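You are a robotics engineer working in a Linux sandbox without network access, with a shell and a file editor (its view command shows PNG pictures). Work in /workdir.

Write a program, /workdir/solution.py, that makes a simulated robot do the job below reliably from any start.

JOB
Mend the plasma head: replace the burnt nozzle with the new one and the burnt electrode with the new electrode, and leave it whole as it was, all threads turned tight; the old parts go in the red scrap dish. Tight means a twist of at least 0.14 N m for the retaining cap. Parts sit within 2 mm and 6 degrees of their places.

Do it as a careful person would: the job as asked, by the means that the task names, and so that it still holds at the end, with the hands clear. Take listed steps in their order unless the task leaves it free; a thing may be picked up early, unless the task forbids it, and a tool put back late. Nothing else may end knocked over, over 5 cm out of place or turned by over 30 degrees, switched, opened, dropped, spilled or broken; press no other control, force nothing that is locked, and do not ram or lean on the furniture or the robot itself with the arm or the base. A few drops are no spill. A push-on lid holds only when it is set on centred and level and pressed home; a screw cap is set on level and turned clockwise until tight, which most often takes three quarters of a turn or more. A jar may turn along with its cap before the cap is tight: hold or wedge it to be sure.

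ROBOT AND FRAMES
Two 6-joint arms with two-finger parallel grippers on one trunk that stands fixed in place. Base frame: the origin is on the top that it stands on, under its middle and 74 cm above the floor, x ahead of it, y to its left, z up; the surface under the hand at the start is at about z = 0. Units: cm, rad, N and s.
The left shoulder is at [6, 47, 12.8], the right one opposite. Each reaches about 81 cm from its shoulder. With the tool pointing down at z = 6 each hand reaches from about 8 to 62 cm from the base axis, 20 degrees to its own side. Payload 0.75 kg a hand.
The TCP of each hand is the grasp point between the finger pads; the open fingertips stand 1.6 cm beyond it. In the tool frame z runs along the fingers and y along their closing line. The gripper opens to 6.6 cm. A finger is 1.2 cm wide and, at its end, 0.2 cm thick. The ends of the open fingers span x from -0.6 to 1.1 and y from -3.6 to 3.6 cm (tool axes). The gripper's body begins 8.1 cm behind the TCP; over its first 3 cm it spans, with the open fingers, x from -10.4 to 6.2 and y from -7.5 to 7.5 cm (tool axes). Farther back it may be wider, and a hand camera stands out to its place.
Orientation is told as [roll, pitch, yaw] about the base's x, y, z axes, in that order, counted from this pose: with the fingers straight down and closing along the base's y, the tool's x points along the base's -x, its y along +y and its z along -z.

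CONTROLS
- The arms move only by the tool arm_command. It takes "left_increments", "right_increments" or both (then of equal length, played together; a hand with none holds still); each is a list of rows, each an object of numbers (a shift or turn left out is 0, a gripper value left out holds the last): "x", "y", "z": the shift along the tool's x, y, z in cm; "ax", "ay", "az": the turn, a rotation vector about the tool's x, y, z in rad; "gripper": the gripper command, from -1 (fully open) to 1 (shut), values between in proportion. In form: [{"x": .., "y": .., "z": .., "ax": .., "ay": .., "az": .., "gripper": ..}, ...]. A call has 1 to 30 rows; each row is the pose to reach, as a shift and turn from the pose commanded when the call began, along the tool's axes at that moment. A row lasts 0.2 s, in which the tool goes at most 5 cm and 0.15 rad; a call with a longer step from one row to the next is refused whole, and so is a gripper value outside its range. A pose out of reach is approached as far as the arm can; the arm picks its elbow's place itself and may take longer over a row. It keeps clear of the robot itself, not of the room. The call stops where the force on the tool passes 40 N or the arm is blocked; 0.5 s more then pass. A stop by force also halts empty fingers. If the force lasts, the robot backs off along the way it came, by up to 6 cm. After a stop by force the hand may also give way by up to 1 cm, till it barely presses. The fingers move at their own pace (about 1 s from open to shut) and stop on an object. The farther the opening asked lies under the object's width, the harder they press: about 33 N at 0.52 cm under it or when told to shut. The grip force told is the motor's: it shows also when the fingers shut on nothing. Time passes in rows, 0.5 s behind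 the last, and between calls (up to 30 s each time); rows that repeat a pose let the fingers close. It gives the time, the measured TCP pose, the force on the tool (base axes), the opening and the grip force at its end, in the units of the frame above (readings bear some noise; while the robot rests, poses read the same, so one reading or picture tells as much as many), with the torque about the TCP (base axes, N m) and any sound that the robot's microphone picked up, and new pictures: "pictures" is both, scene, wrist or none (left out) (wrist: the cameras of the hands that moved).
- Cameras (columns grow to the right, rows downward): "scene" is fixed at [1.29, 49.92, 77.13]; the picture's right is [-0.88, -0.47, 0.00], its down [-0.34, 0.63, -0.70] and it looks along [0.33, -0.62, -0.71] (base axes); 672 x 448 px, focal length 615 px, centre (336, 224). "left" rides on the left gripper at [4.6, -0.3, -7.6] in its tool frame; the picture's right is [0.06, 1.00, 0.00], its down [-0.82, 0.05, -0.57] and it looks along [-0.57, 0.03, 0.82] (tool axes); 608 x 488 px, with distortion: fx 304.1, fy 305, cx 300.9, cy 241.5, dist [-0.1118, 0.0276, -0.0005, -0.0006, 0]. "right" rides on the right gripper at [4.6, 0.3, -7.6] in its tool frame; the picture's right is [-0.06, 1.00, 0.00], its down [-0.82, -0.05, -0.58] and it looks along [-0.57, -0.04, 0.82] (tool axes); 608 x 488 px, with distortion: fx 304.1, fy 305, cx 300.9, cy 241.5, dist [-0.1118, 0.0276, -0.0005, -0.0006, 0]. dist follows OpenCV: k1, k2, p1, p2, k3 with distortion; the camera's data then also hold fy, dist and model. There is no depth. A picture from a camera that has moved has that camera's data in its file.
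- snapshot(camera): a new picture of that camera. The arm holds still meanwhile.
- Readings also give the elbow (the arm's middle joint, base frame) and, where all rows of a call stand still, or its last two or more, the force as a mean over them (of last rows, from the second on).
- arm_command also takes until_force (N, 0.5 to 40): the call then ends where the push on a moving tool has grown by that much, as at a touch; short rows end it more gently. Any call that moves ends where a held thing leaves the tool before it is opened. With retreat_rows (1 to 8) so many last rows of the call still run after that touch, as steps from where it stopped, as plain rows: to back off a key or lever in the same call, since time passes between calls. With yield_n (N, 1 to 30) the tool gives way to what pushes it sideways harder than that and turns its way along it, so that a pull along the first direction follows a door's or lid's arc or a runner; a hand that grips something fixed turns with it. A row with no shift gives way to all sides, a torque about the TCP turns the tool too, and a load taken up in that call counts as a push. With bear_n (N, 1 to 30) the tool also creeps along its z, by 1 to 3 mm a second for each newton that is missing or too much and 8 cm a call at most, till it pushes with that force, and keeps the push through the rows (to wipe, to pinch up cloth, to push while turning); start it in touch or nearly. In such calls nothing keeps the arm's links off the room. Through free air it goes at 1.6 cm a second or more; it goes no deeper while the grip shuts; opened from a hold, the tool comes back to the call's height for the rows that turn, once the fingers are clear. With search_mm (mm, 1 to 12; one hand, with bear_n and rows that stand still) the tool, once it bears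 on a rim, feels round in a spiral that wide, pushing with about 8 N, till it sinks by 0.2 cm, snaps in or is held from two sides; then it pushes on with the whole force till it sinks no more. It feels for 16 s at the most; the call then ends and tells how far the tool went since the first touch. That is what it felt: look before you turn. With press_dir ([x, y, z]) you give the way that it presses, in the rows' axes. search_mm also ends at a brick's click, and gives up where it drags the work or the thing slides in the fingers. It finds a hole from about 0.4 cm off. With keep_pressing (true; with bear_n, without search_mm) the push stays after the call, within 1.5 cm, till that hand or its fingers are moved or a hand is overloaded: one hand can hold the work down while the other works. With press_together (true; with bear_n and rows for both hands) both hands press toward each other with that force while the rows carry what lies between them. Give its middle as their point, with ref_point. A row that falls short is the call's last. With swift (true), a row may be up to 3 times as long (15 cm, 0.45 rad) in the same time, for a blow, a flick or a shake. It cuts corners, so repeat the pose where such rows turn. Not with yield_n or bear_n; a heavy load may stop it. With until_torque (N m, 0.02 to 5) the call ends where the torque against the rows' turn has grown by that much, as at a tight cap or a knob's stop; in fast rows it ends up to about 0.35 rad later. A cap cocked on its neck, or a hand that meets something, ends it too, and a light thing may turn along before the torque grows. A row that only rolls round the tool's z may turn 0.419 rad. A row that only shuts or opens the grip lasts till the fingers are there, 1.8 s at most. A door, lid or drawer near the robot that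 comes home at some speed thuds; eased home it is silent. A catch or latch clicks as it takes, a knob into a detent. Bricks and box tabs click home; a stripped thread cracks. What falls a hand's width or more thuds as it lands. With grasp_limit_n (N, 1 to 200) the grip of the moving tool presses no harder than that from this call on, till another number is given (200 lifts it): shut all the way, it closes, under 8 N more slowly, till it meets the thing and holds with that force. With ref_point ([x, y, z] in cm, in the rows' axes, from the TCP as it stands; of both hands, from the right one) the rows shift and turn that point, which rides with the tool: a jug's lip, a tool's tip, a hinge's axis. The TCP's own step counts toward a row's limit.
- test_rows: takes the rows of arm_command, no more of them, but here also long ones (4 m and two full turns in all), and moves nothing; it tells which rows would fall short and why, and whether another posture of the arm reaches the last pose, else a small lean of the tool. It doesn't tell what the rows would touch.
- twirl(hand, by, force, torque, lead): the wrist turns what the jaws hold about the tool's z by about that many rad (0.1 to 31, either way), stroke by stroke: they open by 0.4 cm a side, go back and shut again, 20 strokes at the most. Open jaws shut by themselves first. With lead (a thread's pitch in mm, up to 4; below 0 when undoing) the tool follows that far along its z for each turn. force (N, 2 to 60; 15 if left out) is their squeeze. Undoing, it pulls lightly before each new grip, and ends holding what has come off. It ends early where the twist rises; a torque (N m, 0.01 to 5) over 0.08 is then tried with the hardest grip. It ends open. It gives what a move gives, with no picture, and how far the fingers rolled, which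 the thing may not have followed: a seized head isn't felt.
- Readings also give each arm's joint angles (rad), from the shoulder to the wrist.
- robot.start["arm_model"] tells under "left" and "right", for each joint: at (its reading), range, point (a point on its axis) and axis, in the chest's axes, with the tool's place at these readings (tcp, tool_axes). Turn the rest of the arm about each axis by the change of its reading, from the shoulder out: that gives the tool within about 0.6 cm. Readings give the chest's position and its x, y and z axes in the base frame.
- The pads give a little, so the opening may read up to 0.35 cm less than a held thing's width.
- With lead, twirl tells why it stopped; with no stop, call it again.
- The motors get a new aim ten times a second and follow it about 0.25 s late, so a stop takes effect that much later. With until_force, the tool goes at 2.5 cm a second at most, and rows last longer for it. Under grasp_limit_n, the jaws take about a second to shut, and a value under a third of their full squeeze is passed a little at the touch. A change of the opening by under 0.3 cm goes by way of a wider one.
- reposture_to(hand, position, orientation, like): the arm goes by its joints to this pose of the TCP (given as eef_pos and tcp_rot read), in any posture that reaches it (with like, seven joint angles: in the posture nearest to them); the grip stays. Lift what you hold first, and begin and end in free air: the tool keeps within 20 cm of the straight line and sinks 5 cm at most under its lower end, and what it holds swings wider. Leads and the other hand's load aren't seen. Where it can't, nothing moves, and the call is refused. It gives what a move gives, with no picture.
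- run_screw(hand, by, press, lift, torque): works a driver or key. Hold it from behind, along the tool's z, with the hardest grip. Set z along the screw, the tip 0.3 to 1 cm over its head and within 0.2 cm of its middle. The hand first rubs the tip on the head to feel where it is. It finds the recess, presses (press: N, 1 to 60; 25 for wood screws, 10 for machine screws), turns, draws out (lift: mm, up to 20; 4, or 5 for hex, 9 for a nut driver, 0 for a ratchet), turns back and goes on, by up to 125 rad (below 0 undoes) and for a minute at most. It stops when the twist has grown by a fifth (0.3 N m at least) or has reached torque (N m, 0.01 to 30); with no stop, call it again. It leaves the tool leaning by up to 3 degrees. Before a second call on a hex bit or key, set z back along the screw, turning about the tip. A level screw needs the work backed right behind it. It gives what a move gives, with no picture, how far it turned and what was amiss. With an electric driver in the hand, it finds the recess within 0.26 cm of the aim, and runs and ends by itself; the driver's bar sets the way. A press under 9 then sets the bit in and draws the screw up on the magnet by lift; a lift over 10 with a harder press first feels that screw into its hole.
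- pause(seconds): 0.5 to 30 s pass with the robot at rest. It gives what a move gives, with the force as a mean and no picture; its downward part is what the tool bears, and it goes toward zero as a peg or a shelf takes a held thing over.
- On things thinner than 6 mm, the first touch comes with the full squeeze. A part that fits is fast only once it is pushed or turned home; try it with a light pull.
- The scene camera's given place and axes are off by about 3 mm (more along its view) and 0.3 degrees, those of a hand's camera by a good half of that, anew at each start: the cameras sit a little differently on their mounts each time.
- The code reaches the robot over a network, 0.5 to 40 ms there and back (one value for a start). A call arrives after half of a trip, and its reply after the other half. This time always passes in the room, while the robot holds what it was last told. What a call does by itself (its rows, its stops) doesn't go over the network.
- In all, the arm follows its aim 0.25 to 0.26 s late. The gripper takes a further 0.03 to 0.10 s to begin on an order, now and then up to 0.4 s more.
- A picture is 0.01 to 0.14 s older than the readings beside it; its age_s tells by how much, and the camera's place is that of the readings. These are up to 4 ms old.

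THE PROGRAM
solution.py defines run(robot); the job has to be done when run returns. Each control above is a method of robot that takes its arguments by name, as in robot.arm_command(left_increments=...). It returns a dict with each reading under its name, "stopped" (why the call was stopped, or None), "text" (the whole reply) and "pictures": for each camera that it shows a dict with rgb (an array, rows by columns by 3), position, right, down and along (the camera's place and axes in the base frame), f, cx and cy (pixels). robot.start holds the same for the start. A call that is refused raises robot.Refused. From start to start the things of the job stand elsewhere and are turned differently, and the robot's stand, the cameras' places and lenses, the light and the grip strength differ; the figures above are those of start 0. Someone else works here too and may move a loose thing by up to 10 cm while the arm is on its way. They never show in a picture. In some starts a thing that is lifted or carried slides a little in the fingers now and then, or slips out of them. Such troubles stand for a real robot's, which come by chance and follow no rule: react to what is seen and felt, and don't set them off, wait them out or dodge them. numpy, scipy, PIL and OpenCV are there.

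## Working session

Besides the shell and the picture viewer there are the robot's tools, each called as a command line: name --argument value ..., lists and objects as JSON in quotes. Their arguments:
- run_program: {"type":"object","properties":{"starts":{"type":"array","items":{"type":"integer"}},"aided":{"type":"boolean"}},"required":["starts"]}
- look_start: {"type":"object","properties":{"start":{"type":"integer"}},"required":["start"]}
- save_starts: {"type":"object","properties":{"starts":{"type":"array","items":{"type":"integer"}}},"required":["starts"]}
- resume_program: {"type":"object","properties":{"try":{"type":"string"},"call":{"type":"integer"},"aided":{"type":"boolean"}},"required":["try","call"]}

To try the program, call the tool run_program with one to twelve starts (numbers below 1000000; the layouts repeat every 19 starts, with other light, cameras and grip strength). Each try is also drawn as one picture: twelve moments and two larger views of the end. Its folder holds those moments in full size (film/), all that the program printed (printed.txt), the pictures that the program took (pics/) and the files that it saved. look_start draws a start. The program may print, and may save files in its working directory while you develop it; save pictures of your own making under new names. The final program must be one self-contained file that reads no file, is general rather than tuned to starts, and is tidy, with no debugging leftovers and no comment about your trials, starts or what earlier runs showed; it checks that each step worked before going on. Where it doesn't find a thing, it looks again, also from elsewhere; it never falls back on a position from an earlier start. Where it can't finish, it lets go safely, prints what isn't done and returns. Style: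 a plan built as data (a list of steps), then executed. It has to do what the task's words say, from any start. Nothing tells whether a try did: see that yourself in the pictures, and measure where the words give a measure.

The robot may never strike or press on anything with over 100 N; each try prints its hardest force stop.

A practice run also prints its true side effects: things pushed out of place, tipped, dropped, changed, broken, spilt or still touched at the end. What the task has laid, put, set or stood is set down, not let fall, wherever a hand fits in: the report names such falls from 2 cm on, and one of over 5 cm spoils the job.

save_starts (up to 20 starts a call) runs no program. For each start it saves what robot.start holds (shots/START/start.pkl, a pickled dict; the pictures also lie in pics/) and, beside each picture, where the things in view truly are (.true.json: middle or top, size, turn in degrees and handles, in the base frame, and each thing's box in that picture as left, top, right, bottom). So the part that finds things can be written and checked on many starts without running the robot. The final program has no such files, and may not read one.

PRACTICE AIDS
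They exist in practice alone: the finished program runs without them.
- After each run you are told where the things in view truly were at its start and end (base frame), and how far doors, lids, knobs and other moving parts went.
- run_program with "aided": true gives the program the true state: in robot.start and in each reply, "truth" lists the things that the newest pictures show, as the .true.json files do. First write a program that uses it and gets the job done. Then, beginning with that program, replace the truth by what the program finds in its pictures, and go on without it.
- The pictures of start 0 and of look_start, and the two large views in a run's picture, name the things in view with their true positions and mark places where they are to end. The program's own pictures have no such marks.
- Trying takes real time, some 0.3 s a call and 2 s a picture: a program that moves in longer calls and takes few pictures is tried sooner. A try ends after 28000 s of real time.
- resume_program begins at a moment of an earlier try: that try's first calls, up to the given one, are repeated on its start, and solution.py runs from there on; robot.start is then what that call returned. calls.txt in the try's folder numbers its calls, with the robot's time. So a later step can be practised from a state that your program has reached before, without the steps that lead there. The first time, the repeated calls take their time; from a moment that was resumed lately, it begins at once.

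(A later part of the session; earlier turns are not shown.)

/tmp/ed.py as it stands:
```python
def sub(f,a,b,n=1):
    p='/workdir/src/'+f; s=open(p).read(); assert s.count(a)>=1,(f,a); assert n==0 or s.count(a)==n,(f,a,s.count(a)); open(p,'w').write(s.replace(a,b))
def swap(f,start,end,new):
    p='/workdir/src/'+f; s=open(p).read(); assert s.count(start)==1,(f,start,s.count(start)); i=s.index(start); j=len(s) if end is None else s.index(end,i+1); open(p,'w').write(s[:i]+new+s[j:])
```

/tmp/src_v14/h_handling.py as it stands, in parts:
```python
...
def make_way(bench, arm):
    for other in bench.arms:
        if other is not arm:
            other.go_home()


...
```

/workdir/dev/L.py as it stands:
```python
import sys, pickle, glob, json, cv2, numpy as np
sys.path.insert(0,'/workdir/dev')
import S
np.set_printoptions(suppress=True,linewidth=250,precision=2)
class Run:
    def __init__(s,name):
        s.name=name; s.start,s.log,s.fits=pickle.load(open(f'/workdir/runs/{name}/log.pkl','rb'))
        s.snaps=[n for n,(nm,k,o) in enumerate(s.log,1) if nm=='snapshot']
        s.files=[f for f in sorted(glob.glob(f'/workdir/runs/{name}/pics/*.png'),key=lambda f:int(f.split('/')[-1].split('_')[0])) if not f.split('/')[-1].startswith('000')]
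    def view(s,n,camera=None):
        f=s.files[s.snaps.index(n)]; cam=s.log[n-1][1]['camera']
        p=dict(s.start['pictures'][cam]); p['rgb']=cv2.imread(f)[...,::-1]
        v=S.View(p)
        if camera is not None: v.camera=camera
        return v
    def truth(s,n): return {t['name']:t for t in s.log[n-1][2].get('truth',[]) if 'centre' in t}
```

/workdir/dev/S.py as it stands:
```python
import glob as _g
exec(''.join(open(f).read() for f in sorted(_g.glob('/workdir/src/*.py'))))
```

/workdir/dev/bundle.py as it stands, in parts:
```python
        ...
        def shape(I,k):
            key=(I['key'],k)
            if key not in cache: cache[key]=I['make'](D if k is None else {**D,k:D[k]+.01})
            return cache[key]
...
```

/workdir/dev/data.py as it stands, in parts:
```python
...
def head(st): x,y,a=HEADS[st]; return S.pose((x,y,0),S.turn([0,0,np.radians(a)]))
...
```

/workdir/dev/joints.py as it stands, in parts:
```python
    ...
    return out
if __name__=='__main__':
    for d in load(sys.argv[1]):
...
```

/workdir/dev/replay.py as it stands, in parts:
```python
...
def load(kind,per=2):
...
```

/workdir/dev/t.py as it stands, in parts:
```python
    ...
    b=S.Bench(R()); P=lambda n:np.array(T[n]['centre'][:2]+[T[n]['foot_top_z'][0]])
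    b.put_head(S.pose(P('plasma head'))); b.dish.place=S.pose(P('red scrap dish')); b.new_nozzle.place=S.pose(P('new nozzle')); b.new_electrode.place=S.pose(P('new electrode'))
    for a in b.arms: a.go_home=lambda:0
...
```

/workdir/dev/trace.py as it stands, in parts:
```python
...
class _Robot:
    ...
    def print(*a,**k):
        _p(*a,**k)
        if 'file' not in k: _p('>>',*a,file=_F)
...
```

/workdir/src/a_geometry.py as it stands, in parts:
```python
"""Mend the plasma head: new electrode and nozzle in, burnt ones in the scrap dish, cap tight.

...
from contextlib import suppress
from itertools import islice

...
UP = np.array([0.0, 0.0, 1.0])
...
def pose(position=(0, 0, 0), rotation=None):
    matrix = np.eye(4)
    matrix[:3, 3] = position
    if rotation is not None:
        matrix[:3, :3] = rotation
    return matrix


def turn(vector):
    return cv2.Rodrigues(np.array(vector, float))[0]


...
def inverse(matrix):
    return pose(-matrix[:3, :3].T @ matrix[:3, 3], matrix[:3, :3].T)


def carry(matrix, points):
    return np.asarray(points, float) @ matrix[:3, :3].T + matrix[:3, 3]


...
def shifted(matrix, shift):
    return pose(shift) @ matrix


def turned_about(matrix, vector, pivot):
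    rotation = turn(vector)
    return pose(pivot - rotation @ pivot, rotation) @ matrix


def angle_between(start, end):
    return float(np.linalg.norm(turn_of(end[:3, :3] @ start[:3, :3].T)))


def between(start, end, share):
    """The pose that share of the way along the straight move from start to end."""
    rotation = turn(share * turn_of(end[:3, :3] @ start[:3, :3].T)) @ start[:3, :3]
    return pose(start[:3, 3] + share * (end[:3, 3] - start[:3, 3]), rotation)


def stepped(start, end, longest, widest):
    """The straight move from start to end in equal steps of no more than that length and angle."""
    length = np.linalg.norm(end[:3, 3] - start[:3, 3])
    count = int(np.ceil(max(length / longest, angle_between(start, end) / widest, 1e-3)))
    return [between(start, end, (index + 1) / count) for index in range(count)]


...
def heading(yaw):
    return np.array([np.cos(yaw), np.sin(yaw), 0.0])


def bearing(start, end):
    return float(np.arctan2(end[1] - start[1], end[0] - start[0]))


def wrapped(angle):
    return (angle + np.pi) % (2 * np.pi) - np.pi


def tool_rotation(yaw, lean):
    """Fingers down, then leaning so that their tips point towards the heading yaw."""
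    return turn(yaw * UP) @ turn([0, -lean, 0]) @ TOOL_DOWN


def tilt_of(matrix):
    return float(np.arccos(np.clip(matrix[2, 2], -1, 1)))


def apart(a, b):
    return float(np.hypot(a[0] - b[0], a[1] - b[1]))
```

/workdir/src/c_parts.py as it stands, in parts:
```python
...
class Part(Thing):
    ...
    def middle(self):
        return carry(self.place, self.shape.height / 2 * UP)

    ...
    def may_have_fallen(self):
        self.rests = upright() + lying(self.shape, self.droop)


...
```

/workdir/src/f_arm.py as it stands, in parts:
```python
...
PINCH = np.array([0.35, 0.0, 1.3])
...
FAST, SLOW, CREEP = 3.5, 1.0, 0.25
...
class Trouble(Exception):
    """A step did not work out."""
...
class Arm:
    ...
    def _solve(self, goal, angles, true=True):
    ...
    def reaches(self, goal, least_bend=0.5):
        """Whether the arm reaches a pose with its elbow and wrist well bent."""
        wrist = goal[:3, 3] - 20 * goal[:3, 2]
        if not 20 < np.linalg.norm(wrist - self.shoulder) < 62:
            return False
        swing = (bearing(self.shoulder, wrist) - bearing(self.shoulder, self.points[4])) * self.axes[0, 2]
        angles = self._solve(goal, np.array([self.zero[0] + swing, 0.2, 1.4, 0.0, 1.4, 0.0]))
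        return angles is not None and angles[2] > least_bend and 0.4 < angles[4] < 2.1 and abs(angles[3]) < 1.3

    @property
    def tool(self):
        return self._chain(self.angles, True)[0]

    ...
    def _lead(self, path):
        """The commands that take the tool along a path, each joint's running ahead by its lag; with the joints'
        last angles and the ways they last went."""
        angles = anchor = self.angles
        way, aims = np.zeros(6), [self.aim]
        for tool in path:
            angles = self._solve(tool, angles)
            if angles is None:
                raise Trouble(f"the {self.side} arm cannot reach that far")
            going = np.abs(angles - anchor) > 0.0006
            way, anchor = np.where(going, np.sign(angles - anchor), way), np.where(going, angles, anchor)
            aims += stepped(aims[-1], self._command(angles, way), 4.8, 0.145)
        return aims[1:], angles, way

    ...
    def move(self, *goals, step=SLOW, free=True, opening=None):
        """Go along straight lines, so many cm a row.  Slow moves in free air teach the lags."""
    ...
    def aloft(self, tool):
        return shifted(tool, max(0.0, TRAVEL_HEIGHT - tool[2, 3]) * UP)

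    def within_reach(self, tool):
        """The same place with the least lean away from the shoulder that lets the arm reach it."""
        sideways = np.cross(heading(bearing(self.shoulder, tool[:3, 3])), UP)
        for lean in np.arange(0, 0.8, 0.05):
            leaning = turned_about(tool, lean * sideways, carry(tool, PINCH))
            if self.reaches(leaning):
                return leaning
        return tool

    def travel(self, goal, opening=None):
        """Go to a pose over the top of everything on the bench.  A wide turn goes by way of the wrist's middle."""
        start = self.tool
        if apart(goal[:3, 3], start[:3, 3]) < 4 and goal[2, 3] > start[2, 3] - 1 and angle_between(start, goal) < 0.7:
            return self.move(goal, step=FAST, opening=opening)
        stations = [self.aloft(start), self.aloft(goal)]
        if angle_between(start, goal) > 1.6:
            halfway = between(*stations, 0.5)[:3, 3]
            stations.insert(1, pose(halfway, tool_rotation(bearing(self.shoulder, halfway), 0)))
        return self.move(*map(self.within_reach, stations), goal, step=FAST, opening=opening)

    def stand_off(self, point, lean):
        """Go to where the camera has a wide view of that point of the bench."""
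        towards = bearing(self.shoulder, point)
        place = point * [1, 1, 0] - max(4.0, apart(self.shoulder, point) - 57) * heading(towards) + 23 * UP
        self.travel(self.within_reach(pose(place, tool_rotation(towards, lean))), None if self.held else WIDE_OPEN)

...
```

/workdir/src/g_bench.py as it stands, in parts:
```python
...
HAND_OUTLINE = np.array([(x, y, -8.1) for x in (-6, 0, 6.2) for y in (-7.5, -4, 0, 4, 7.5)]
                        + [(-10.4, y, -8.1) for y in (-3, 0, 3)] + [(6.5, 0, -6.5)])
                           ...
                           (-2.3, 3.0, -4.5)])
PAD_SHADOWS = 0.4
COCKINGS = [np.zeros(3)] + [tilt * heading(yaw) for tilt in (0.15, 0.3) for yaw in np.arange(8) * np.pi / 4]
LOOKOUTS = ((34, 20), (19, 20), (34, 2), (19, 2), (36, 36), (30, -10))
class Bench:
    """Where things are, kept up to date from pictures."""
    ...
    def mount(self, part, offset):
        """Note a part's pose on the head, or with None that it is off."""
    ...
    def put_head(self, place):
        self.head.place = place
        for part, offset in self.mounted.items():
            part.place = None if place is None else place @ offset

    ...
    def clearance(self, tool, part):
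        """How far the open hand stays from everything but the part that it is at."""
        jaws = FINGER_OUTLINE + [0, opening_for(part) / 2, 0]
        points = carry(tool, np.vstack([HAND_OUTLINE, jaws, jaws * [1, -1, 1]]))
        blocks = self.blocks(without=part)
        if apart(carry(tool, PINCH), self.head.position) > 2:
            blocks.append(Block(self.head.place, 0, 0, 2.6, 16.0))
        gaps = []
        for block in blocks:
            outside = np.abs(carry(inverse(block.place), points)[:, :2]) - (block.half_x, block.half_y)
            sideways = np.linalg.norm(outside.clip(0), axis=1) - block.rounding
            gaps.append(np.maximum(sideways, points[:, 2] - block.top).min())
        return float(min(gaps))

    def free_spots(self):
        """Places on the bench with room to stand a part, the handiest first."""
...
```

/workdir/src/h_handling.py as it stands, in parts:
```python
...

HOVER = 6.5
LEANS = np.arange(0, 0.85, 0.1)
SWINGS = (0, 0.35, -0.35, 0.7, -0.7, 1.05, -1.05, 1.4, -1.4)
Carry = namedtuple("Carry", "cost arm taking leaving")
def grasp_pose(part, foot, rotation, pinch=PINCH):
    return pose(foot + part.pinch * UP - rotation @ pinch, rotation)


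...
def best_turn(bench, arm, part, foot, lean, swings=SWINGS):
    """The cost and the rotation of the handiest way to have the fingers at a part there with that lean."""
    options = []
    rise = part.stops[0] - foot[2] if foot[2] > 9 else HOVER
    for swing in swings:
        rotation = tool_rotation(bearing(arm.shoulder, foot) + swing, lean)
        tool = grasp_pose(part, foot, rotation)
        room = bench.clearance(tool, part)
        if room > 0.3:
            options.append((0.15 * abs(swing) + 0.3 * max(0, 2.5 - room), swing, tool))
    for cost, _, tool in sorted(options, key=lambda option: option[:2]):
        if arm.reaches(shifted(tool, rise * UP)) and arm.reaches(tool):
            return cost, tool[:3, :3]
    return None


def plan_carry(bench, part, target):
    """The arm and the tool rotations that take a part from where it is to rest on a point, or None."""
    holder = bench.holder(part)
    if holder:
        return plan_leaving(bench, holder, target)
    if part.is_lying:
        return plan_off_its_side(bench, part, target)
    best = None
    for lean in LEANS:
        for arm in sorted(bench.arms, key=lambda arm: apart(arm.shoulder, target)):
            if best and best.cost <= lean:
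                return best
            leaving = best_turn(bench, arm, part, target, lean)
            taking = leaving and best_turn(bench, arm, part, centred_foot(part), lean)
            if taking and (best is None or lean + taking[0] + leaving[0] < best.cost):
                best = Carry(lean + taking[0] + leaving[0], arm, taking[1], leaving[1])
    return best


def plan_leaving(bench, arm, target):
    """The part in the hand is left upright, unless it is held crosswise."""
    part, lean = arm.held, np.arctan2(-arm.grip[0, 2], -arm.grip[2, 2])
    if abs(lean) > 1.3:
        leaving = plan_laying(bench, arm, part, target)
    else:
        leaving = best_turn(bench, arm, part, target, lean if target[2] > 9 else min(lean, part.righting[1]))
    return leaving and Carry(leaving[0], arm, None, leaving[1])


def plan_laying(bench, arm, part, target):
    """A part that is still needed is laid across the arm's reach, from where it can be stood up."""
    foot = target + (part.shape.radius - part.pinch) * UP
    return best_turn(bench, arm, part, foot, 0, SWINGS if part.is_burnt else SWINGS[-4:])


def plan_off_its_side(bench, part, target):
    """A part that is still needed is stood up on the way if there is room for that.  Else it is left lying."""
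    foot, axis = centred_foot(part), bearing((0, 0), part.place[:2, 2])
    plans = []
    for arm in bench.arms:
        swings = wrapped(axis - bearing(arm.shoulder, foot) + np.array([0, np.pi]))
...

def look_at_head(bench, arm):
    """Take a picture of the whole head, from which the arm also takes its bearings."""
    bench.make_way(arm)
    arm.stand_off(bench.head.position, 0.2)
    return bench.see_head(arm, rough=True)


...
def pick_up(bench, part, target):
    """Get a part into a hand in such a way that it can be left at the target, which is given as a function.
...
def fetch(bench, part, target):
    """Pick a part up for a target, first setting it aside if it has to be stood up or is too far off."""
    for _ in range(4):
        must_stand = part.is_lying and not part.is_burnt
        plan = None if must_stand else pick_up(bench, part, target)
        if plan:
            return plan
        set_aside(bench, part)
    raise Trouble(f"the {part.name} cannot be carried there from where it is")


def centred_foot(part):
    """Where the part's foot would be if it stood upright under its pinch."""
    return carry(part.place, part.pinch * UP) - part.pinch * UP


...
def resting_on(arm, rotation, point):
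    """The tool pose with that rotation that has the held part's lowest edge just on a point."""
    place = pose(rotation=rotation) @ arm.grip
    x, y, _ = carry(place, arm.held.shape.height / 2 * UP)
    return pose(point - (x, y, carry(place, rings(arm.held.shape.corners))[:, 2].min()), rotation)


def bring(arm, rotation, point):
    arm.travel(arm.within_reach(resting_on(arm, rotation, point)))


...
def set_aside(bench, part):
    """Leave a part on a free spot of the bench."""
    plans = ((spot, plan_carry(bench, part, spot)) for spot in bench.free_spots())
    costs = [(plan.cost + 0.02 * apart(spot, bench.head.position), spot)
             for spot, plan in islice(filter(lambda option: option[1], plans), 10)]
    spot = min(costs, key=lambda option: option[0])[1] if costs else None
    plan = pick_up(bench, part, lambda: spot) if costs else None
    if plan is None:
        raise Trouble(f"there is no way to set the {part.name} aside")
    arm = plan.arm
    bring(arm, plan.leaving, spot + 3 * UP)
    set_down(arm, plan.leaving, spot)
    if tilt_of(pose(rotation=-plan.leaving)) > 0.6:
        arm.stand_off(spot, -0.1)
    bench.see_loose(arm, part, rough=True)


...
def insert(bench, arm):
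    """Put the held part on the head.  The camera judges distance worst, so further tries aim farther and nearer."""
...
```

```bash
cd /workdir && python3 - <<'EOF'
import sys; sys.path.insert(0,'/tmp')
from ed import *
sub('h_handling.py','''        return plan_off_its_side(bench, part, target)
''','''        return plan_off_its_side(bench, part, target) if target[2] < UP_ON_HEAD else None
''')
sub('h_handling.py','foot[2] > 9 else','foot[2] > UP_ON_HEAD else')
sub('h_handling.py','''        leaving = best_turn(bench, arm, part, target, lean if target[2] > 9 else min(lean, part.righting[1]))
''','''        most = lean if target[2] > UP_ON_HEAD else part.righting[1]
        leaving = best_turn(bench, arm, part, target, min(lean, most))
''')
sub('h_handling.py','HOVER = 6.5\n','HOVER = 6.5\nUP_ON_HEAD = 9.0\n')
sub('h_handling.py','''        must_stand = part.is_lying and not part.is_burnt
        plan = None if must_stand else pick_up(bench, part, target)
''','''        plan = pick_up(bench, part, target)
''')
sub('h_handling.py','''    if tilt_of(pose(rotation=-plan.leaving)) > 0.6:
        arm.stand_off(spot, -0.1)
''','''    arm.stand_off(spot, -0.1)
''')
EOF
cat > dev/fallen.py <<'EOF'
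import sys; sys.path.insert(0,'/workdir/dev')
from L import *
import time, collections
class Fake:
    class Refused(Exception): pass
    def __init__(s,n): s.start=pickle.load(open(f'/workdir/shots/{n}/start.pkl','rb'))
    def snapshot(s,camera): return s.start
def bench_for(n):
    b=S.Bench(Fake(n)); T={t['name']:t for t in json.load(open(f'/workdir/shots/{n}/pics/000_scene.true.json')) if 'centre' in t}
    at=lambda k: S.pose(np.array(T[k]['centre'])*[1,1,0],S.turn(np.radians(T[k].get('yaw',0))*S.UP))
    b.put_head(at('plasma head')); b.dish.place=at('red scrap dish')
    for p in (b.new_nozzle,b.new_electrode):
        if p.name in T: p.place=at(p.name)
    for a in b.arms:
        a.stats=[]
        def send(aims,opening=None,a=a,**k):
            ang=a.angles; prev=a.aim
            for aim in aims:
                new=a._solve(aim,ang,False)
                if new is None: raise S.Trouble('ik')
                a.stats.append(np.r_[new,np.abs(new-ang).max()]); ang=new
            a.angles=ang; a.aim=aims[-1]
        a._send=send; a.aim_is_exact=True
    return b
if __name__=='__main__':
    rng=np.random.default_rng(0); tally=collections.Counter(); worst=[]
    for n in map(int,sys.argv[1:]):
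        b=bench_for(n); spots=b.free_spots()
        for k in range(12):
            part=[b.new_electrode,b.new_nozzle,b.cap][k%3]; keep=part.place; b.mount(part,None)
            p=b.head.position+S.heading(rng.uniform(0,6.28))*rng.uniform(10,18)
            if p[0]>42 or S.apart(p,b.dish.position)<11: continue
            part.may_have_fallen(); part.place=S.shifted(part.rests[rng.integers(1,25)],p); part.place=S.shifted(part.place,(p-part.middle)*[1,1,0])
            story=[]; t=time.time()
            for hop in range(3):
                plans=((spot,S.plan_carry(b,part,spot)) for spot in spots)
                costs=[(pl.cost+0.02*S.apart(spot,b.head.position),spot,pl) for spot,pl in S.islice(filter(lambda o:o[1],plans),10)]
                if not costs: story.append('NOPLAN'); break
                c,spot,pl=min(costs,key=lambda o:o[0]); a=pl.arm; a.stats=[]
                try:
                    b.make_way(); a.stand_off(part.position,-.1)
                    a.travel(a.within_reach(S.grasp_pose(part,S.centred_foot(part)+S.HOVER*S.UP,pl.taking)))
                    a.move(S.grasp_pose(part,S.centred_foot(part),pl.taking)); a.held=part; a.grip=S.inverse(a.tool)@part.place
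                    a.move(S.shifted(a.tool,3*S.UP)); S.bring(a,pl.leaving,spot+3*S.UP); a.move(S.resting_on(a,pl.leaving,spot))
                    part.place=a.tool@a.grip; a.held=None; a.move(a.within_reach(S.shifted(a.tool,4*S.UP))); a.stand_off(spot,-.1)
                except S.Trouble as e: story.append('FAIL '+str(e)); a.held=None; break
                st=np.array(a.stats); worst.append([st[:,4].min(),st[:,4].max(),abs(st[:,3]).max(),abs(st[:,5]).max(),st[:,6].max()])
                story.append('lay' if part.is_lying else 'stand')
                if not part.is_lying: break
            tally[part.name,tuple(story)]+=1
            if story[-1]!='stand': print(n,part.name,p-b.head.position,p,story,'%.0fs'%(time.time()-t))
            part.place=keep
            if part is b.cap: part.place=None
    for k,v in sorted(tally.items()): print(k,v)
    w=np.array(worst); print('j5 min/max, j4, j6, step',w[:,0].min(),w[:,1].max(),w[:,2:].max(0),np.percentile(w[:,4],90))
EOF
(python3 dev/fallen.py 0 2 4 6 8 > /tmp/a.txt 2>&1 & python3 dev/fallen.py 1 9 13 15 18 > /tmp/b.txt 2>&1; wait); cat /tmp/a.txt /tmp/b.txt
```

```text
Traceback (most recent call last):
  File "/workdir/dev/fallen.py", line 28, in <module>
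    b=bench_for(n); spots=b.free_spots()
  File "/workdir/dev/fallen.py", line 11, in bench_for
    b.put_head(at('plasma head')); b.dish.place=at('red scrap dish')
               ~~^^^^^^^^^^^^^^^
  File "/workdir/dev/fallen.py", line 10, in <lambda>
    at=lambda k: S.pose(np.array(T[k]['centre'])*[1,1,0],S.turn(np.radians(T[k].get('yaw',0))*S.UP))
                                 ~^^^
KeyError: 'plasma head'
Traceback (most recent call last):
  File "/workdir/dev/fallen.py", line 28, in <module>
    b=bench_for(n); spots=b.free_spots()
  File "/workdir/dev/fallen.py", line 11, in bench_for
    b.put_head(at('plasma head')); b.dish.place=at('red scrap dish')
               ~~^^^^^^^^^^^^^^^
  File "/workdir/dev/fallen.py", line 10, in <lambda>
    at=lambda k: S.pose(np.array(T[k]['centre'])*[1,1,0],S.turn(np.radians(T[k].get('yaw',0))*S.UP))
                                 ~^^^
KeyError: 'plasma head'
```

```bash
cd /workdir && python3 - <<'EOF'
s=open('dev/fallen.py').read()
s=s.replace('''    def __init__(s,n): s.start=pickle.load(open(f'/workdir/shots/{n}/start.pkl','rb'))
    def snapshot(s,camera): return s.start
''','''    def __init__(s,n):
        r=Run(sorted(glob.glob(f'/workdir/runs/01[2-4]_start{n}'))[-1].split('/')[-1]); s.start=r.start
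        k=[k for k in r.snaps if r.log[k-1][1]['camera']=='scene'][0]; s.T={}
        for j in r.snaps[:12][::-1]: s.T.update(r.truth(j))
        s.pic=dict(r.start['pictures']['scene']); s.pic['rgb']=cv2.imread(r.files[r.snaps.index(k)])[...,::-1]
    def snapshot(s,camera): return {'pictures':{'scene':s.pic}}
''').replace('''b=S.Bench(Fake(n)); T={t['name']:t for t in json.load(open(f'/workdir/shots/{n}/pics/000_scene.true.json')) if 'centre' in t}''','''f=Fake(n); b=S.Bench(f); T=f.T''').replace("b=bench_for(n); spots","b=bench_for(n); spots")
open('dev/fallen.py','w').write(s)
EOF
(python3 dev/fallen.py 19 2 4 6 8 > /tmp/a.txt 2>&1 & python3 dev/fallen.py 1 9 13 15 18 > /tmp/b.txt 2>&1; wait); cat /tmp/a.txt /tmp/b.txt
```

```text
19 new electrode [-7.95 -9.2   0.  ] [ 22.65 -12.     0.  ] ['NOPLAN'] 0s
19 retaining cap [-11.98  -3.17   0.  ] [18.62 -5.97  0.  ] ['lay', 'lay', 'lay'] 1s
19 new electrode [10.82  1.95  0.  ] [41.42 -0.85  0.  ] ['NOPLAN'] 0s
19 new nozzle [ -7.29 -13.31   0.  ] [ 23.31 -16.11   0.  ] ['lay', 'lay', 'lay'] 1s
2 new electrode [15.37 -1.91  0.  ] [41.27  2.69  0.  ] ['lay', 'lay', 'lay'] 1s
2 new nozzle [ -4.97 -12.13   0.  ] [20.93 -7.53  0.  ] ['lay', 'lay', 'lay'] 1s
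2 new nozzle [ 13.4  -11.22   0.  ] [39.3  -6.62  0.  ] ['FAIL the left arm cannot reach that far'] 0s
2 retaining cap [-11.34  -5.44   0.  ] [14.56 -0.84  0.  ] ['NOPLAN'] 0s
2 new electrode [-10.55  -7.07   0.  ] [15.35 -2.47  0.  ] ['lay', 'lay', 'lay'] 1s
2 new nozzle [ 9.1  -7.54  0.  ] [35.   -2.94  0.  ] ['lay', 'FAIL the left arm cannot reach that far'] 1s
2 retaining cap [-7.65 -7.44  0.  ] [18.25 -2.84  0.  ] ['lay', 'lay', 'lay'] 1s
2 new electrode [  2.72 -11.6    0.  ] [28.62 -7.    0.  ] ['NOPLAN'] 1s
2 new nozzle [ 7.45 -7.35  0.  ] [33.35 -2.75  0.  ] ['NOPLAN'] 0s
2 retaining cap [ 7.98 11.02  0.  ] [33.88 15.62  0.  ] ['lay', 'lay', 'lay'] 1s
4 new electrode [  3.37 -11.36   0.  ] [37.17 -0.96  0.  ] ['NOPLAN'] 0s
4 new nozzle [-9.56  6.55  0.  ] [24.24 16.95  0.  ] ['NOPLAN'] 0s
4 new electrode [-12.02 -12.61   0.  ] [21.78 -2.21  0.  ] ['FAIL the right arm cannot reach that far'] 0s
4 retaining cap [-13.33   6.79   0.  ] [20.47 17.19  0.  ] ['lay', 'lay', 'lay'] 1s
4 new nozzle [-15.55   4.01   0.  ] [18.25 14.41  0.  ] ['lay', 'lay', 'lay'] 1s
4 retaining cap [-16.02  -2.96   0.  ] [17.78  7.44  0.  ] ['lay', 'lay', 'lay'] 1s
6 new nozzle [ -4.26 -16.93   0.  ] [36.34 -5.93  0.  ] ['lay', 'lay', 'lay'] 1s
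6 retaining cap [ -2.33 -17.26   0.  ] [38.27 -6.26  0.  ] ['lay', 'lay', 'lay'] 1s
8 new nozzle [-1.97 -9.93  0.  ] [ 35.93 -12.43   0.  ] ['lay', 'lay', 'lay'] 1s
8 retaining cap [  0.67 -14.09   0.  ] [ 38.57 -16.59   0.  ] ['lay', 'lay', 'lay'] 1s
8 new electrode [-12.38  -7.41   0.  ] [25.52 -9.91  0.  ] ['lay', 'lay', 'lay'] 1s
('new electrode', ('FAIL the right arm cannot reach that far',)) 1
('new electrode', ('NOPLAN',)) 4
('new electrode', ('lay', 'lay', 'lay')) 3
('new electrode', ('lay', 'stand')) 1
('new electrode', ('stand',)) 3
('new nozzle', ('FAIL the left arm cannot reach that far',)) 1
('new nozzle', ('NOPLAN',)) 2
('new nozzle', ('lay', 'FAIL the left arm cannot reach that far')) 1
('new nozzle', ('lay', 'lay', 'lay')) 5
('retaining cap', ('NOPLAN',)) 1
('retaining cap', ('lay', 'lay', 'lay')) 7
('retaining cap', ('lay', 'stand')) 3
('retaining cap', ('stand',)) 1
j5 min/max, j4, j6, step 0.42466670051934585 2.142483459227877 [1.19 2.22 0.33] 0.3116580978596604
1 new electrode [-7.95 -9.2   0.  ] [28.85 -1.4   0.  ] ['NOPLAN'] 0s
1 new electrode [ -1.88 -14.23   0.  ] [34.92 -6.43  0.  ] ['lay', 'lay', 'lay'] 1s
1 retaining cap [-11.98  -3.17   0.  ] [24.82  4.63  0.  ] ['FAIL the right arm cannot reach that far'] 0s
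1 retaining cap [-9.8  -8.65  0.  ] [27.   -0.85  0.  ] ['FAIL the right arm cannot reach that far'] 0s
9 new electrode [-12.33  -1.96   0.  ] [11.87 -3.66  0.  ] ['NOPLAN'] 0s
9 new nozzle [-13.29  10.8    0.  ] [10.91  9.1   0.  ] ['NOPLAN'] 0s
9 retaining cap [-7.65 -7.44  0.  ] [16.55 -9.14  0.  ] ['NOPLAN'] 1s
9 new electrode [  8.05 -14.17   0.  ] [ 32.25 -15.87   0.  ] ['lay', 'lay', 'lay'] 1s
9 new nozzle [ 7.45 -7.35  0.  ] [31.65 -9.05  0.  ] ['NOPLAN'] 0s
13 new electrode [-10.86  -5.97   0.  ] [28.14  1.43  0.  ] ['FAIL the right arm cannot reach that far'] 0s
13 new nozzle [ -5.48 -10.22   0.  ] [33.52 -2.82  0.  ] ['lay', 'lay', 'lay'] 1s
13 retaining cap [-7.17  8.14  0.  ] [31.83 15.54  0.  ] ['NOPLAN'] 0s
13 retaining cap [-16.02  -2.96   0.  ] [22.98  4.44  0.  ] ['FAIL the right arm cannot reach that far'] 0s
15 new electrode [-13.64   8.13   0.  ] [7.06 9.63 0.  ] ['NOPLAN'] 0s
15 new nozzle [ 9.93 -4.55  0.  ] [30.63 -3.05  0.  ] ['lay', 'lay', 'lay'] 2s
15 retaining cap [ -2.33 -17.26   0.  ] [ 18.37 -15.76   0.  ] ['lay', 'lay', 'lay'] 2s
15 new electrode [16.84  1.56  0.  ] [37.54  3.06  0.  ] ['lay', 'lay', 'lay'] 2s
15 new nozzle [17.53 -2.14  0.  ] [38.23 -0.64  0.  ] ['lay', 'lay', 'lay'] 2s
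15 retaining cap [16.86 -2.98  0.  ] [37.56 -1.48  0.  ] ['lay', 'lay', 'lay'] 2s
15 new electrode [  6.05 -12.45   0.  ] [ 26.75 -10.95   0.  ] ['NOPLAN'] 0s
15 new electrode [-16.32   6.16   0.  ] [4.38 7.66 0.  ] ['NOPLAN'] 0s
18 new electrode [-16.05   7.54   0.  ] [ 5.85 14.64  0.  ] ['NOPLAN'] 0s
18 retaining cap [ 8.99 -7.66  0.  ] [30.89 -0.56  0.  ] ['FAIL the left arm cannot reach that far'] 0s
18 new nozzle [-15.54  -5.47   0.  ] [6.36 1.63 0.  ] ['NOPLAN'] 0s
('new electrode', ('FAIL the right arm cannot reach that far',)) 1
('new electrode', ('NOPLAN',)) 6
('new electrode', ('lay', 'lay', 'lay')) 3
('new electrode', ('lay', 'stand')) 3
('new electrode', ('stand',)) 3
('new nozzle', ('NOPLAN',)) 3
('new nozzle', ('lay', 'lay', 'lay')) 3
('new nozzle', ('lay', 'stand')) 4
('new nozzle', ('stand',)) 5
('retaining cap', ('FAIL the left arm cannot reach that far',)) 1
('retaining cap', ('FAIL the right arm cannot reach that far',)) 3
('retaining cap', ('NOPLAN',)) 2
('retaining cap', ('lay', 'lay', 'lay')) 2
('retaining cap', ('lay', 'stand')) 6
('retaining cap', ('stand',)) 2
j5 min/max, j4, j6, step 0.42553988588842756 2.117416005222169 [1.29 2.59 0.33] 0.2857070837009594
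```

```bash
cd /workdir && cat > /tmp/r.py <<'EOF'
import sys; sys.path.insert(0,'/workdir/dev')
from fallen import *
b=bench_for(19); a=b.arms[1]; print(a.range.T, a.shoulder)
for lean in (-0.6,0,0.75,0.97):
  print('lean',lean)
  for d in (30,38,45,52,58):
    row=[]
    for sw in (0,.7,1.4,2.1,2.8):
        p=a.shoulder*[1,1,0]+d*S.heading(1.0)+1.5*S.UP; R=S.tool_rotation(1.0+sw,lean); g=S.pose(p-R@S.PINCH,R)
        wrist=g[:3,3]-20*g[:3,2]
        swing=(S.bearing(a.shoulder,wrist)-S.bearing(a.shoulder,a.points[4]))*a.axes[0,2]
        q=a._solve(g,np.array([a.zero[0]+swing,.2,1.4,0,1.4,0]))
        row.append(('%5.1f%5.1f%5.1f%5.1f'%tuple(q[2:]) if q is not None else '-'*20)+('*' if a.reaches(g) and a.reaches(S.shifted(g,6.5*S.UP)) else ' '))
    print(d,' | '.join(row))
EOF
python3 /tmp/r.py
```

```text
[[-3.05 -1.82  0.03 -3.05 -1.83 -3.05]
 [ 3.05  1.22  3.11  3.05  2.2   3.05]] [  5.99 -47.    12.79]
lean -0.6
30   1.8 -0.0  1.5 -0.0* |   1.9 -0.3  1.4 -0.4* |   2.1 -0.6  1.2 -0.7* |   2.4 -0.9  0.8 -1.0* |   2.7 -1.3  0.3 -1.4 
38   1.4 -0.0  1.7 -0.0* |   1.5 -0.3  1.6 -0.5* |   1.8 -0.6  1.3 -0.8* |   2.1 -0.9  0.8 -1.2* |   2.4 -1.1  0.3 -1.6 
45   0.8 -0.0  2.0 -0.0  |   1.0 -0.3  1.8 -0.5* |   1.5 -0.6  1.4 -0.9* |   1.9 -0.8  0.9 -1.3* |   2.1 -0.9  0.3 -1.9 
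52 --------------------  | --------------------  |   1.0 -0.6  1.5 -1.1* |   1.5 -0.7  1.0 -1.5* |   1.8 -0.7  0.4 -2.2*
58 --------------------  | --------------------  | --------------------  |   1.2 -0.7  1.1 -1.6* |   1.6 -0.5  0.5 -2.3*
lean 0
30   2.2 -0.0  0.9 -0.0* |   2.2 -0.0  0.9 -0.7* |   2.2 -0.0  0.9 -1.4* |   2.2 -0.0  0.9 -2.1* |   2.3 -0.0  0.9 -2.8*
38   1.9 -0.0  1.0 -0.0* |   1.9 -0.0  1.0 -0.7* |   1.9 -0.0  1.0 -1.4* |   1.9 -0.0  0.9 -2.1* |   1.9 -0.0  0.9 -2.8*
45   1.6 -0.0  1.1 -0.0* |   1.6 -0.0  1.1 -0.7* |   1.6 -0.0  1.1 -1.4* |   1.6 -0.0  1.1 -2.1* |   1.6 -0.0  1.1 -2.8*
52   1.2 -0.0  1.3 -0.0* |   1.2 -0.0  1.3 -0.7* |   1.2 -0.0  1.2 -1.4* |   1.2 -0.0  1.2 -2.1* |   1.2 -0.0  1.2 -2.8*
58   0.6 -0.0  1.5 -0.0  |   0.6 -0.0  1.5 -0.7  |   0.7 -0.0  1.5 -1.4  |   0.7 -0.0  1.5 -2.1  |   0.7 -0.0  1.5 -2.8 
lean 0.75
30   2.8 -0.0 -0.2  0.0  |   2.6  1.3  0.7 -2.3  |   2.3  0.8  1.1 -2.4* |   1.9  0.5  1.4 -2.6* |   1.7  0.2  1.6 -3.0*
38   2.5 -0.0 -0.2  0.0  |   2.3  1.3  0.6 -2.1  |   2.0  0.8  1.1 -2.3* |   1.6  0.5  1.6 -2.5* |   1.3  0.2  1.8 -2.9*
45   2.3 -0.0 -0.1  0.0  |   2.1  1.2  0.6 -1.9* |   1.7  0.8  1.2 -2.1* |   1.2  0.5  1.7 -2.4* |   0.7  0.2  2.1 -2.8 
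52   2.0  0.0  0.0 -0.0  |   1.8  1.1  0.7 -1.7* |   1.3  0.8  1.3 -2.0* | --------------------  | -------------------- 
58   1.7  0.0  0.2 -0.0  |   1.5  0.9  0.7 -1.5* |   0.8  0.8  1.4 -1.8* | --------------------  | -------------------- 
lean 0.97
30   2.9 -0.0 -0.7 -0.0  |   2.7  1.6  0.9 -2.7  |   2.2  0.9  1.3 -2.6* |   1.8  0.5  1.6 -2.7* |   1.6  0.2  1.8 -3.0*
38   2.6 -0.0 -0.6 -0.0  |   2.4  1.6  0.8 -2.5  |   1.9  1.0  1.3 -2.4* |   1.4  0.6  1.7 -2.6* |   1.1  0.2  2.1 -2.9 
45   2.4 -0.0 -0.5 -0.0  |   2.2  1.6  0.8 -2.4  |   1.6  1.0  1.3 -2.3* |   1.0  0.7  1.9 -2.4* | -------------------- 
52   2.1 -0.0 -0.3 -0.0  |   1.9  1.5  0.8 -2.2  |   1.3  1.0  1.4 -2.1* | --------------------  | -------------------- 
58   1.9 -0.0 -0.2 -0.0  |   1.6  1.4  0.7 -2.0  |   0.8  1.0  1.5 -1.9* | --------------------  | -------------------- 
```

```bash
cd /workdir && python3 - <<'EOF'
import sys; sys.path.insert(0,'/tmp')
from ed import *
swap('h_handling.py','def plan_carry(','def look_at_head','''def plan_carry(bench, part, target):
    """The arm and the tool rotations that take a part from where it is to rest on a point, or None."""
    holder = bench.holder(part)
    if holder:
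        leaving = leaving_turn(bench, holder, part, target, np.arctan2(-holder.grip[0, 2], -holder.grip[2, 2]))
        return leaving and Carry(leaving[0], holder, None, leaving[1])
    if part.is_lying:
        return min(plans_off_its_side(bench, part, target), key=lambda plan: plan.cost, default=None)
    best = None
    for lean in LEANS:
        for arm in sorted(bench.arms, key=lambda arm: apart(arm.shoulder, target)):
            if best and best.cost <= lean:
                return best
            leaving = best_turn(bench, arm, part, target, lean)
            taking = leaving and best_turn(bench, arm, part, centred_foot(part), lean)
            if taking and (best is None or lean + taking[0] + leaving[0] < best.cost):
                best = Carry(lean + taking[0] + leaving[0], arm, taking[1], leaving[1])
    return best


def plans_off_its_side(bench, part, target):
    """The ways to carry a part that lies, with the fingers shutting across it."""
    foot, axis = centred_foot(part), bearing((0, 0), part.place[:2, 2])
    for arm, tip_way, lean in product(bench.arms, (1, -1), (0, 0.3, -0.3, 0.55, part.righting[0])):
        swing = wrapped(axis + np.arccos(tip_way) - bearing(arm.shoulder, foot))
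        taking = target[2] < UP_ON_HEAD and best_turn(bench, arm, part, foot, lean, [swing])
        leaving = taking and leaving_turn(bench, arm, part, target, lean + tip_way * (np.pi / 2 + part.droop))
        if leaving:
            yield Carry(abs(lean) + taking[0] + leaving[0], arm, taking[1], leaving[1])


def leaving_turn(bench, arm, part, target, lean):
    """The cost and the rotation to leave a part that would be upright at that lean of the tool.  If it cannot
    be stood, it is laid; and if it is still needed, in such a way that it can be taken and stood from there."""
    if target[2] > UP_ON_HEAD:
        return best_turn(bench, arm, part, target, lean)
    if -0.5 < lean < (0.9 if part.is_burnt else 1.15):
        return best_turn(bench, arm, part, target, min(lean, part.righting[1]))
    foot, tip_way, swings = target + (part.shape.radius - part.pinch) * UP, np.sign(lean), SWINGS
    if not part.is_burnt:
        swings = [wrapped(swing + np.arccos(tip_way)) for swing in (0.7, -0.7, 1.4, -1.4, 2.1, -2.1)
                  if best_turn(bench, arm, part, foot, part.righting[0], [swing])]
    laying = best_turn(bench, arm, part, foot, lean - tip_way * (np.pi / 2 + part.droop), swings)
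    return laying and (laying[0] + 3, laying[1])


''')
sub('a_geometry.py','from itertools import islice','from itertools import islice, product')
sub('h_handling.py','plans), 10)]','plans), 30 if part.is_lying else 10)]')
sub('h_handling.py','SWINGS = (0, 0.35, -0.35, 0.7, -0.7, 1.05, -1.05, 1.4, -1.4)','SWINGS = 0.35 * np.arange(-6, 7)')
sub('f_arm.py','and 0.4 < angles[4] < 2.1 and abs(angles[3]) < 1.3','''and 0.4 < angles[4] < 2.1
                and abs(angles[3]) < 1.3 and abs(angles[5]) < 2.8)''')
sub('f_arm.py','        return angles is not None and angles[2]','        return (angles is not None and angles[2]')
swap('f_arm.py','    def within_reach(','    def travel','''    def within_reach(self, tool):
        """The same place with the least lean away from the shoulder, or else turn, that lets the arm reach it."""
        towards = bearing(self.shoulder, tool[:3, 3])
        sideways, easy = np.cross(heading(towards), UP), pose(tool[:3, 3], tool_rotation(towards, 0.6))
        options = [turned_about(tool, lean * sideways, carry(tool, PINCH)) for lean in np.arange(0, 0.8, 0.05)]
        return next(filter(self.reaches, options + stepped(tool, easy, 1, 0.1)), tool)

''')
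sub('g_bench.py','''        gaps = []
''','''        body = points[:len(HAND_OUTLINE)]
        gaps = [np.maximum(BACK_OF_BENCH - body[:, 0], body[:, 2] - 8).min()]
''')
sub('g_bench.py','PAD_SHADOWS = 0.4\n','BACK_OF_BENCH = 42.0\nPAD_SHADOWS = 0.4\n')
s=open('dev/fallen.py').read()
s=s.replace("plans),10)","plans),30)").replace("story.append('FAIL '+str(e))","import traceback; story.append('FAIL '+[f.line[:60] for f in traceback.extract_tb(e.__traceback__)][0])")
open('dev/fallen.py','w').write(s)
EOF
(python3 dev/fallen.py 19 2 4 6 8 > /tmp/a.txt 2>&1 & python3 dev/fallen.py 1 9 13 15 18 > /tmp/b.txt 2>&1; wait); cat /tmp/a.txt /tmp/b.txt
```

```text
19 new electrode [10.82  1.95  0.  ] [41.42 -0.85  0.  ] ['NOPLAN'] 1s
2 new nozzle [ 9.1  -7.54  0.  ] [35.   -2.94  0.  ] ['lay', 'FAIL a.travel(a.within_reach(S.grasp_pose(part,S.centred_foot(par'] 8s
2 new nozzle [ 7.45 -7.35  0.  ] [33.35 -2.75  0.  ] ['NOPLAN'] 0s
4 new electrode [-12.02 -12.61   0.  ] [21.78 -2.21  0.  ] ['FAIL a.move(S.shifted(a.tool,3*S.UP)); S.bring(a,pl.leaving,spot+'] 8s
4 retaining cap [-16.02  -2.96   0.  ] [17.78  7.44  0.  ] ['FAIL a.travel(a.within_reach(S.grasp_pose(part,S.centred_foot(par'] 9s
6 new nozzle [ -4.26 -16.93   0.  ] [36.34 -5.93  0.  ] ['lay', 'FAIL a.move(S.shifted(a.tool,3*S.UP)); S.bring(a,pl.leaving,spot+'] 9s
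6 retaining cap [ -2.33 -17.26   0.  ] [38.27 -6.26  0.  ] ['lay', 'FAIL a.travel(a.within_reach(S.grasp_pose(part,S.centred_foot(par'] 10s
('new electrode', ('FAIL a.move(S.shifted(a.tool,3*S.UP)); S.bring(a,pl.leaving,spot+',)) 1
('new electrode', ('NOPLAN',)) 1
('new electrode', ('lay', 'stand')) 7
('new electrode', ('stand',)) 3
('new nozzle', ('NOPLAN',)) 1
('new nozzle', ('lay', 'FAIL a.move(S.shifted(a.tool,3*S.UP)); S.bring(a,pl.leaving,spot+')) 1
('new nozzle', ('lay', 'FAIL a.travel(a.within_reach(S.grasp_pose(part,S.centred_foot(par')) 1
('new nozzle', ('lay', 'stand')) 5
('new nozzle', ('stand',)) 1
('retaining cap', ('FAIL a.travel(a.within_reach(S.grasp_pose(part,S.centred_foot(par',)) 1
('retaining cap', ('lay', 'FAIL a.travel(a.within_reach(S.grasp_pose(part,S.centred_foot(par')) 1
('retaining cap', ('lay', 'stand')) 8
('retaining cap', ('stand',)) 2
j5 min/max, j4, j6, step 0.4007325257619841 2.094973596327707 [1.25 2.54 0.32] 0.2520845805772942
1 new electrode [ -1.88 -14.23   0.  ] [34.92 -6.43  0.  ] ['lay', 'lay', 'FAIL a.move(S.shifted(a.tool,3*S.UP)); S.bring(a,pl.leaving,spot+'] 23s
1 retaining cap [-11.98  -3.17   0.  ] [24.82  4.63  0.  ] ['FAIL a.travel(a.within_reach(S.grasp_pose(part,S.centred_foot(par'] 7s
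1 retaining cap [-9.8  -8.65  0.  ] [27.   -0.85  0.  ] ['FAIL a.move(S.shifted(a.tool,3*S.UP)); S.bring(a,pl.leaving,spot+'] 10s
9 new electrode [-12.33  -1.96   0.  ] [11.87 -3.66  0.  ] ['NOPLAN'] 0s
9 new electrode [-10.55  -7.07   0.  ] [13.65 -8.77  0.  ] ['lay', 'lay', 'lay'] 15s
9 new nozzle [-13.29  10.8    0.  ] [10.91  9.1   0.  ] ['lay', 'lay', 'lay'] 12s
9 new nozzle [ 7.45 -7.35  0.  ] [31.65 -9.05  0.  ] ['lay', 'lay', 'lay'] 11s
13 new electrode [-10.86  -5.97   0.  ] [28.14  1.43  0.  ] ['FAIL a.travel(a.within_reach(S.grasp_pose(part,S.centred_foot(par'] 8s
13 new electrode [-12.02 -12.61   0.  ] [26.98 -5.21  0.  ] ['FAIL a.move(S.shifted(a.tool,3*S.UP)); S.bring(a,pl.leaving,spot+'] 6s
13 retaining cap [-16.02  -2.96   0.  ] [22.98  4.44  0.  ] ['FAIL a.travel(a.within_reach(S.grasp_pose(part,S.centred_foot(par'] 7s
15 new electrode [-16.32   6.16   0.  ] [4.38 7.66 0.  ] ['NOPLAN'] 1s
18 new nozzle [-15.54  -5.47   0.  ] [6.36 1.63 0.  ] ['NOPLAN'] 1s
('new electrode', ('FAIL a.move(S.shifted(a.tool,3*S.UP)); S.bring(a,pl.leaving,spot+',)) 1
('new electrode', ('FAIL a.travel(a.within_reach(S.grasp_pose(part,S.centred_foot(par',)) 1
('new electrode', ('NOPLAN',)) 2
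('new electrode', ('lay', 'lay', 'FAIL a.move(S.shifted(a.tool,3*S.UP)); S.bring(a,pl.leaving,spot+')) 1
('new electrode', ('lay', 'lay', 'lay')) 1
('new electrode', ('lay', 'stand')) 7
('new electrode', ('stand',)) 3
('new nozzle', ('NOPLAN',)) 1
('new nozzle', ('lay', 'lay', 'lay')) 2
('new nozzle', ('lay', 'stand')) 6
('new nozzle', ('stand',)) 6
('retaining cap', ('FAIL a.move(S.shifted(a.tool,3*S.UP)); S.bring(a,pl.leaving,spot+',)) 1
('retaining cap', ('FAIL a.travel(a.within_reach(S.grasp_pose(part,S.centred_foot(par',)) 2
('retaining cap', ('lay', 'stand')) 10
('retaining cap', ('stand',)) 3
j5 min/max, j4, j6, step 0.42897425970480924 2.1006647041367406 [1.3  2.78 0.32] 0.28715363639796065
```

```bash
cd /workdir && python3 - <<'EOF'
s=open('dev/fallen.py').read()
s=s.replace("        a._send=send;","""        def lead(path,a=a,old=a._lead):
            try: return old(path)
            except S.Trouble:
                ang=a.angles
                for i,t in enumerate(path):
                    new=a._solve(t,ang)
                    if new is None: print('   ik fail at',i,len(path),t[:3,3],'last joints',ang,'goal',path[-1][:3,3],a.reaches(path[-1])); break
                    ang=new
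                raise
        a._lead=lead
        a._send=send;""")
open('dev/fallen.py','w').write(s)
EOF
(python3 dev/fallen.py 19 2 4 > /tmp/a.txt 2>&1 & python3 dev/fallen.py 1 13 > /tmp/b.txt 2>&1; wait); cat /tmp/a.txt /tmp/b.txt | grep "ik fail"
```

```text
   ik fail at 4 27 [19.8  -6.98 22.61] last joints [ 1.35  0.76  0.4  -0.08  1.83 -0.18] goal [19.24 -9.1   8.72] True
   ik fail at 10 39 [20.78  2.11 22.03] last joints [ 1.41  0.87  0.25 -0.41  2.17 -0.89] goal [22.44 17.2   7.17] True
   ik fail at 4 26 [18.02  5.51 22.53] last joints [ 1.37  0.81  0.31 -0.08  1.98 -0.18] goal [17.53  7.51  9.77] True
   ik fail at 14 46 [21.49  4.89 22.02] last joints [ 1.4   0.82  0.34 -0.37  1.96 -1.03] goal [22.21 13.38  6.95] True
   ik fail at 3 27 [24.86  2.69 22.58] last joints [ 1.22  0.78  0.36 -0.04  1.98 -0.09] goal [24.56  4.7   9.77] True
   ik fail at 14 41 [25.7   2.89 22.02] last joints [ 1.31  0.82  0.35 -0.37  1.98 -0.95] goal [22.55 13.32  6.1 ] True
```

```bash
cd /workdir && python3 - <<'EOF'
import sys; sys.path.insert(0,'/tmp')
from ed import *
swap('f_arm.py','    def within_reach(','    def stand_off','''    def within_reach(self, tool, least_bend=0.5):
        """The same place with the least lean away from the shoulder, or else turn, that lets the arm reach it."""
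        towards = bearing(self.shoulder, tool[:3, 3])
        sideways, easy = np.cross(heading(towards), UP), pose(tool[:3, 3], tool_rotation(towards, 0.6))
        options = [turned_about(tool, lean * sideways, carry(tool, PINCH)) for lean in np.arange(0, 0.8, 0.05)]
        return next((option for option in options + stepped(tool, easy, 1, 0.1)
                     if self.reaches(option, least_bend)), tool)

    def travel(self, goal, opening=None):
        """Go to a pose over the top of everything on the bench.  A wide turn goes by way of the wrist's middle."""
        start = self.tool
        angle = angle_between(start, goal)
        stations = []
        if apart(goal[:3, 3], start[:3, 3]) > 4 or goal[2, 3] < start[2, 3] - 1 or angle > 0.7:
            stations = [self.within_reach(self.aloft(end)) for end in (start, goal)]
        if angle > 1.0:
            halfway = between(*stations, 0.5)[:3, 3]
            stations.insert(1, self.within_reach(pose(halfway, tool_rotation(bearing(self.shoulder, halfway), 0)), 0.9))
        self.move(*stations, goal, step=FAST, opening=opening)

''')
sub('f_arm.py','''            angles = self._solve(tool, angles)
            if angles is None:
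                raise Trouble(f"the {self.side} arm cannot reach that far")
''','''            last, angles = angles, self._solve(tool, angles)
            if angles is None and tool is not path[-1]:
                angles = self._solve(self.within_reach(tool), last)
            if angles is None:
                raise Trouble(f"the {self.side} arm cannot reach that far")
''')
s=open('dev/fallen.py').read()
s=s.replace("st[:,6].max()])","st[:,6].max(),-st[:,2].min()])")
open('dev/fallen.py','w').write(s)
EOF
(python3 dev/fallen.py 19 2 4 6 > /tmp/a.txt 2>&1 & python3 dev/fallen.py 1 9 13 > /tmp/b.txt 2>&1; wait); cat /tmp/a.txt /tmp/b.txt
```

```text
19 new electrode [10.82  1.95  0.  ] [41.42 -0.85  0.  ] ['NOPLAN'] 0s
2 new nozzle [ 7.45 -7.35  0.  ] [33.35 -2.75  0.  ] ['NOPLAN'] 0s
('new electrode', ('NOPLAN',)) 1
('new electrode', ('lay', 'stand')) 6
('new electrode', ('stand',)) 2
('new nozzle', ('NOPLAN',)) 1
('new nozzle', ('lay', 'stand')) 6
('new nozzle', ('stand',)) 1
('retaining cap', ('lay', 'stand')) 7
('retaining cap', ('stand',)) 2
j5 min/max, j4, j6, step 0.4008126516791334 2.0949735963277067 [ 1.25  2.54  0.35 -0.24] 0.2631538612264134
9 new electrode [-12.33  -1.96   0.  ] [11.87 -3.66  0.  ] ['NOPLAN'] 0s
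9 new electrode [-10.55  -7.07   0.  ] [13.65 -8.77  0.  ] ['lay', 'lay', 'lay'] 13s
9 new nozzle [-13.29  10.8    0.  ] [10.91  9.1   0.  ] ['lay', 'lay', 'lay'] 11s
9 new nozzle [ 7.45 -7.35  0.  ] [31.65 -9.05  0.  ] ['lay', 'lay', 'lay'] 11s
13 new electrode [-10.86  -5.97   0.  ] [28.14  1.43  0.  ] ['FAIL a.move(S.shifted(a.tool,3*S.UP)); S.bring(a,pl.leaving,spot+'] 8s
('new electrode', ('FAIL a.move(S.shifted(a.tool,3*S.UP)); S.bring(a,pl.leaving,spot+',)) 1
('new electrode', ('NOPLAN',)) 1
('new electrode', ('lay', 'lay', 'lay')) 1
('new electrode', ('lay', 'lay', 'stand')) 1
('new electrode', ('lay', 'stand')) 3
('new electrode', ('stand',)) 1
('new nozzle', ('lay', 'lay', 'lay')) 2
('new nozzle', ('lay', 'stand')) 2
('new nozzle', ('stand',)) 3
('retaining cap', ('lay', 'stand')) 5
('retaining cap', ('stand',)) 4
j5 min/max, j4, j6, step 0.4118944566683028 2.0902979149042227 [ 1.3   2.28  0.32 -0.28] 0.2842836937476505
```

```bash
cd /workdir && cat > /tmp/r.py <<'EOF'
import sys; sys.path.insert(0,'/workdir/dev')
from fallen import *
b=bench_for(9); spots=b.free_spots(); print(b.head.position,b.dish.position,b.new_nozzle.position,b.new_electrode.position,len(spots))
p=b.new_electrode
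for s in spots[:60]:
    print(s[:2].astype(int).tolist(),''.join('S' if S.best_turn(b,a,p,s,0.97) else '.' for a in b.arms),end='; ')
EOF
python3 /tmp/r.py
```

```text
[24.2 -1.7  0. ] [33.8 21.3  0. ] [ 37.6 -23.3   0. ] [ 27.  -28.4   0. ] 80
[18, 12] SS; [21, 13] SS; [11, -9] .S; [17, -15] SS; [13, -12] .S; [9, -3] SS; [24, -17] SS; [20, -16] SS; [14, 10] S.; [10, -6] .S; [15, 13] SS; [14, -16] SS; [21, -19] SS; [10, -13] SS; [20, 16] SS; [11, 11] SS; [17, -19] SS; [11, -17] SS; [14, -20] SS; [19, -22] SS; [24, 12] SS; [16, 16] SS; [16, -23] SS; [10, -20] SS; [9, 8] SS; [8, -10] SS; [12, -23] SS; [17, -26] SS; [17, 9] SS; [12, 14] SS; [21, 19] SS; [9, -24] SS; [8, -16] SS; [8, 5] SS; [10, 0] ..; [27, -15] SS; [17, -30] .S; [7, -7] SS; [27, 11] SS; [25, -20] SS; [18, -33] .S; [8, 12] SS; [17, 19] SS; [13, -26] SS; [7, -19] SS; [22, 22] SS; [20, -25] SS; [30, 10] SS; [30, -13] .S; [36, -11] .S; [33, -12] ..; [35, 8] ..; [21, -36] .S; [8, -27] SS; [17, -36] ..; [38, -8] ..; [38, 5] SS; [39, 1] ..; [39, -4] ..; [39, 8] SS; 
```

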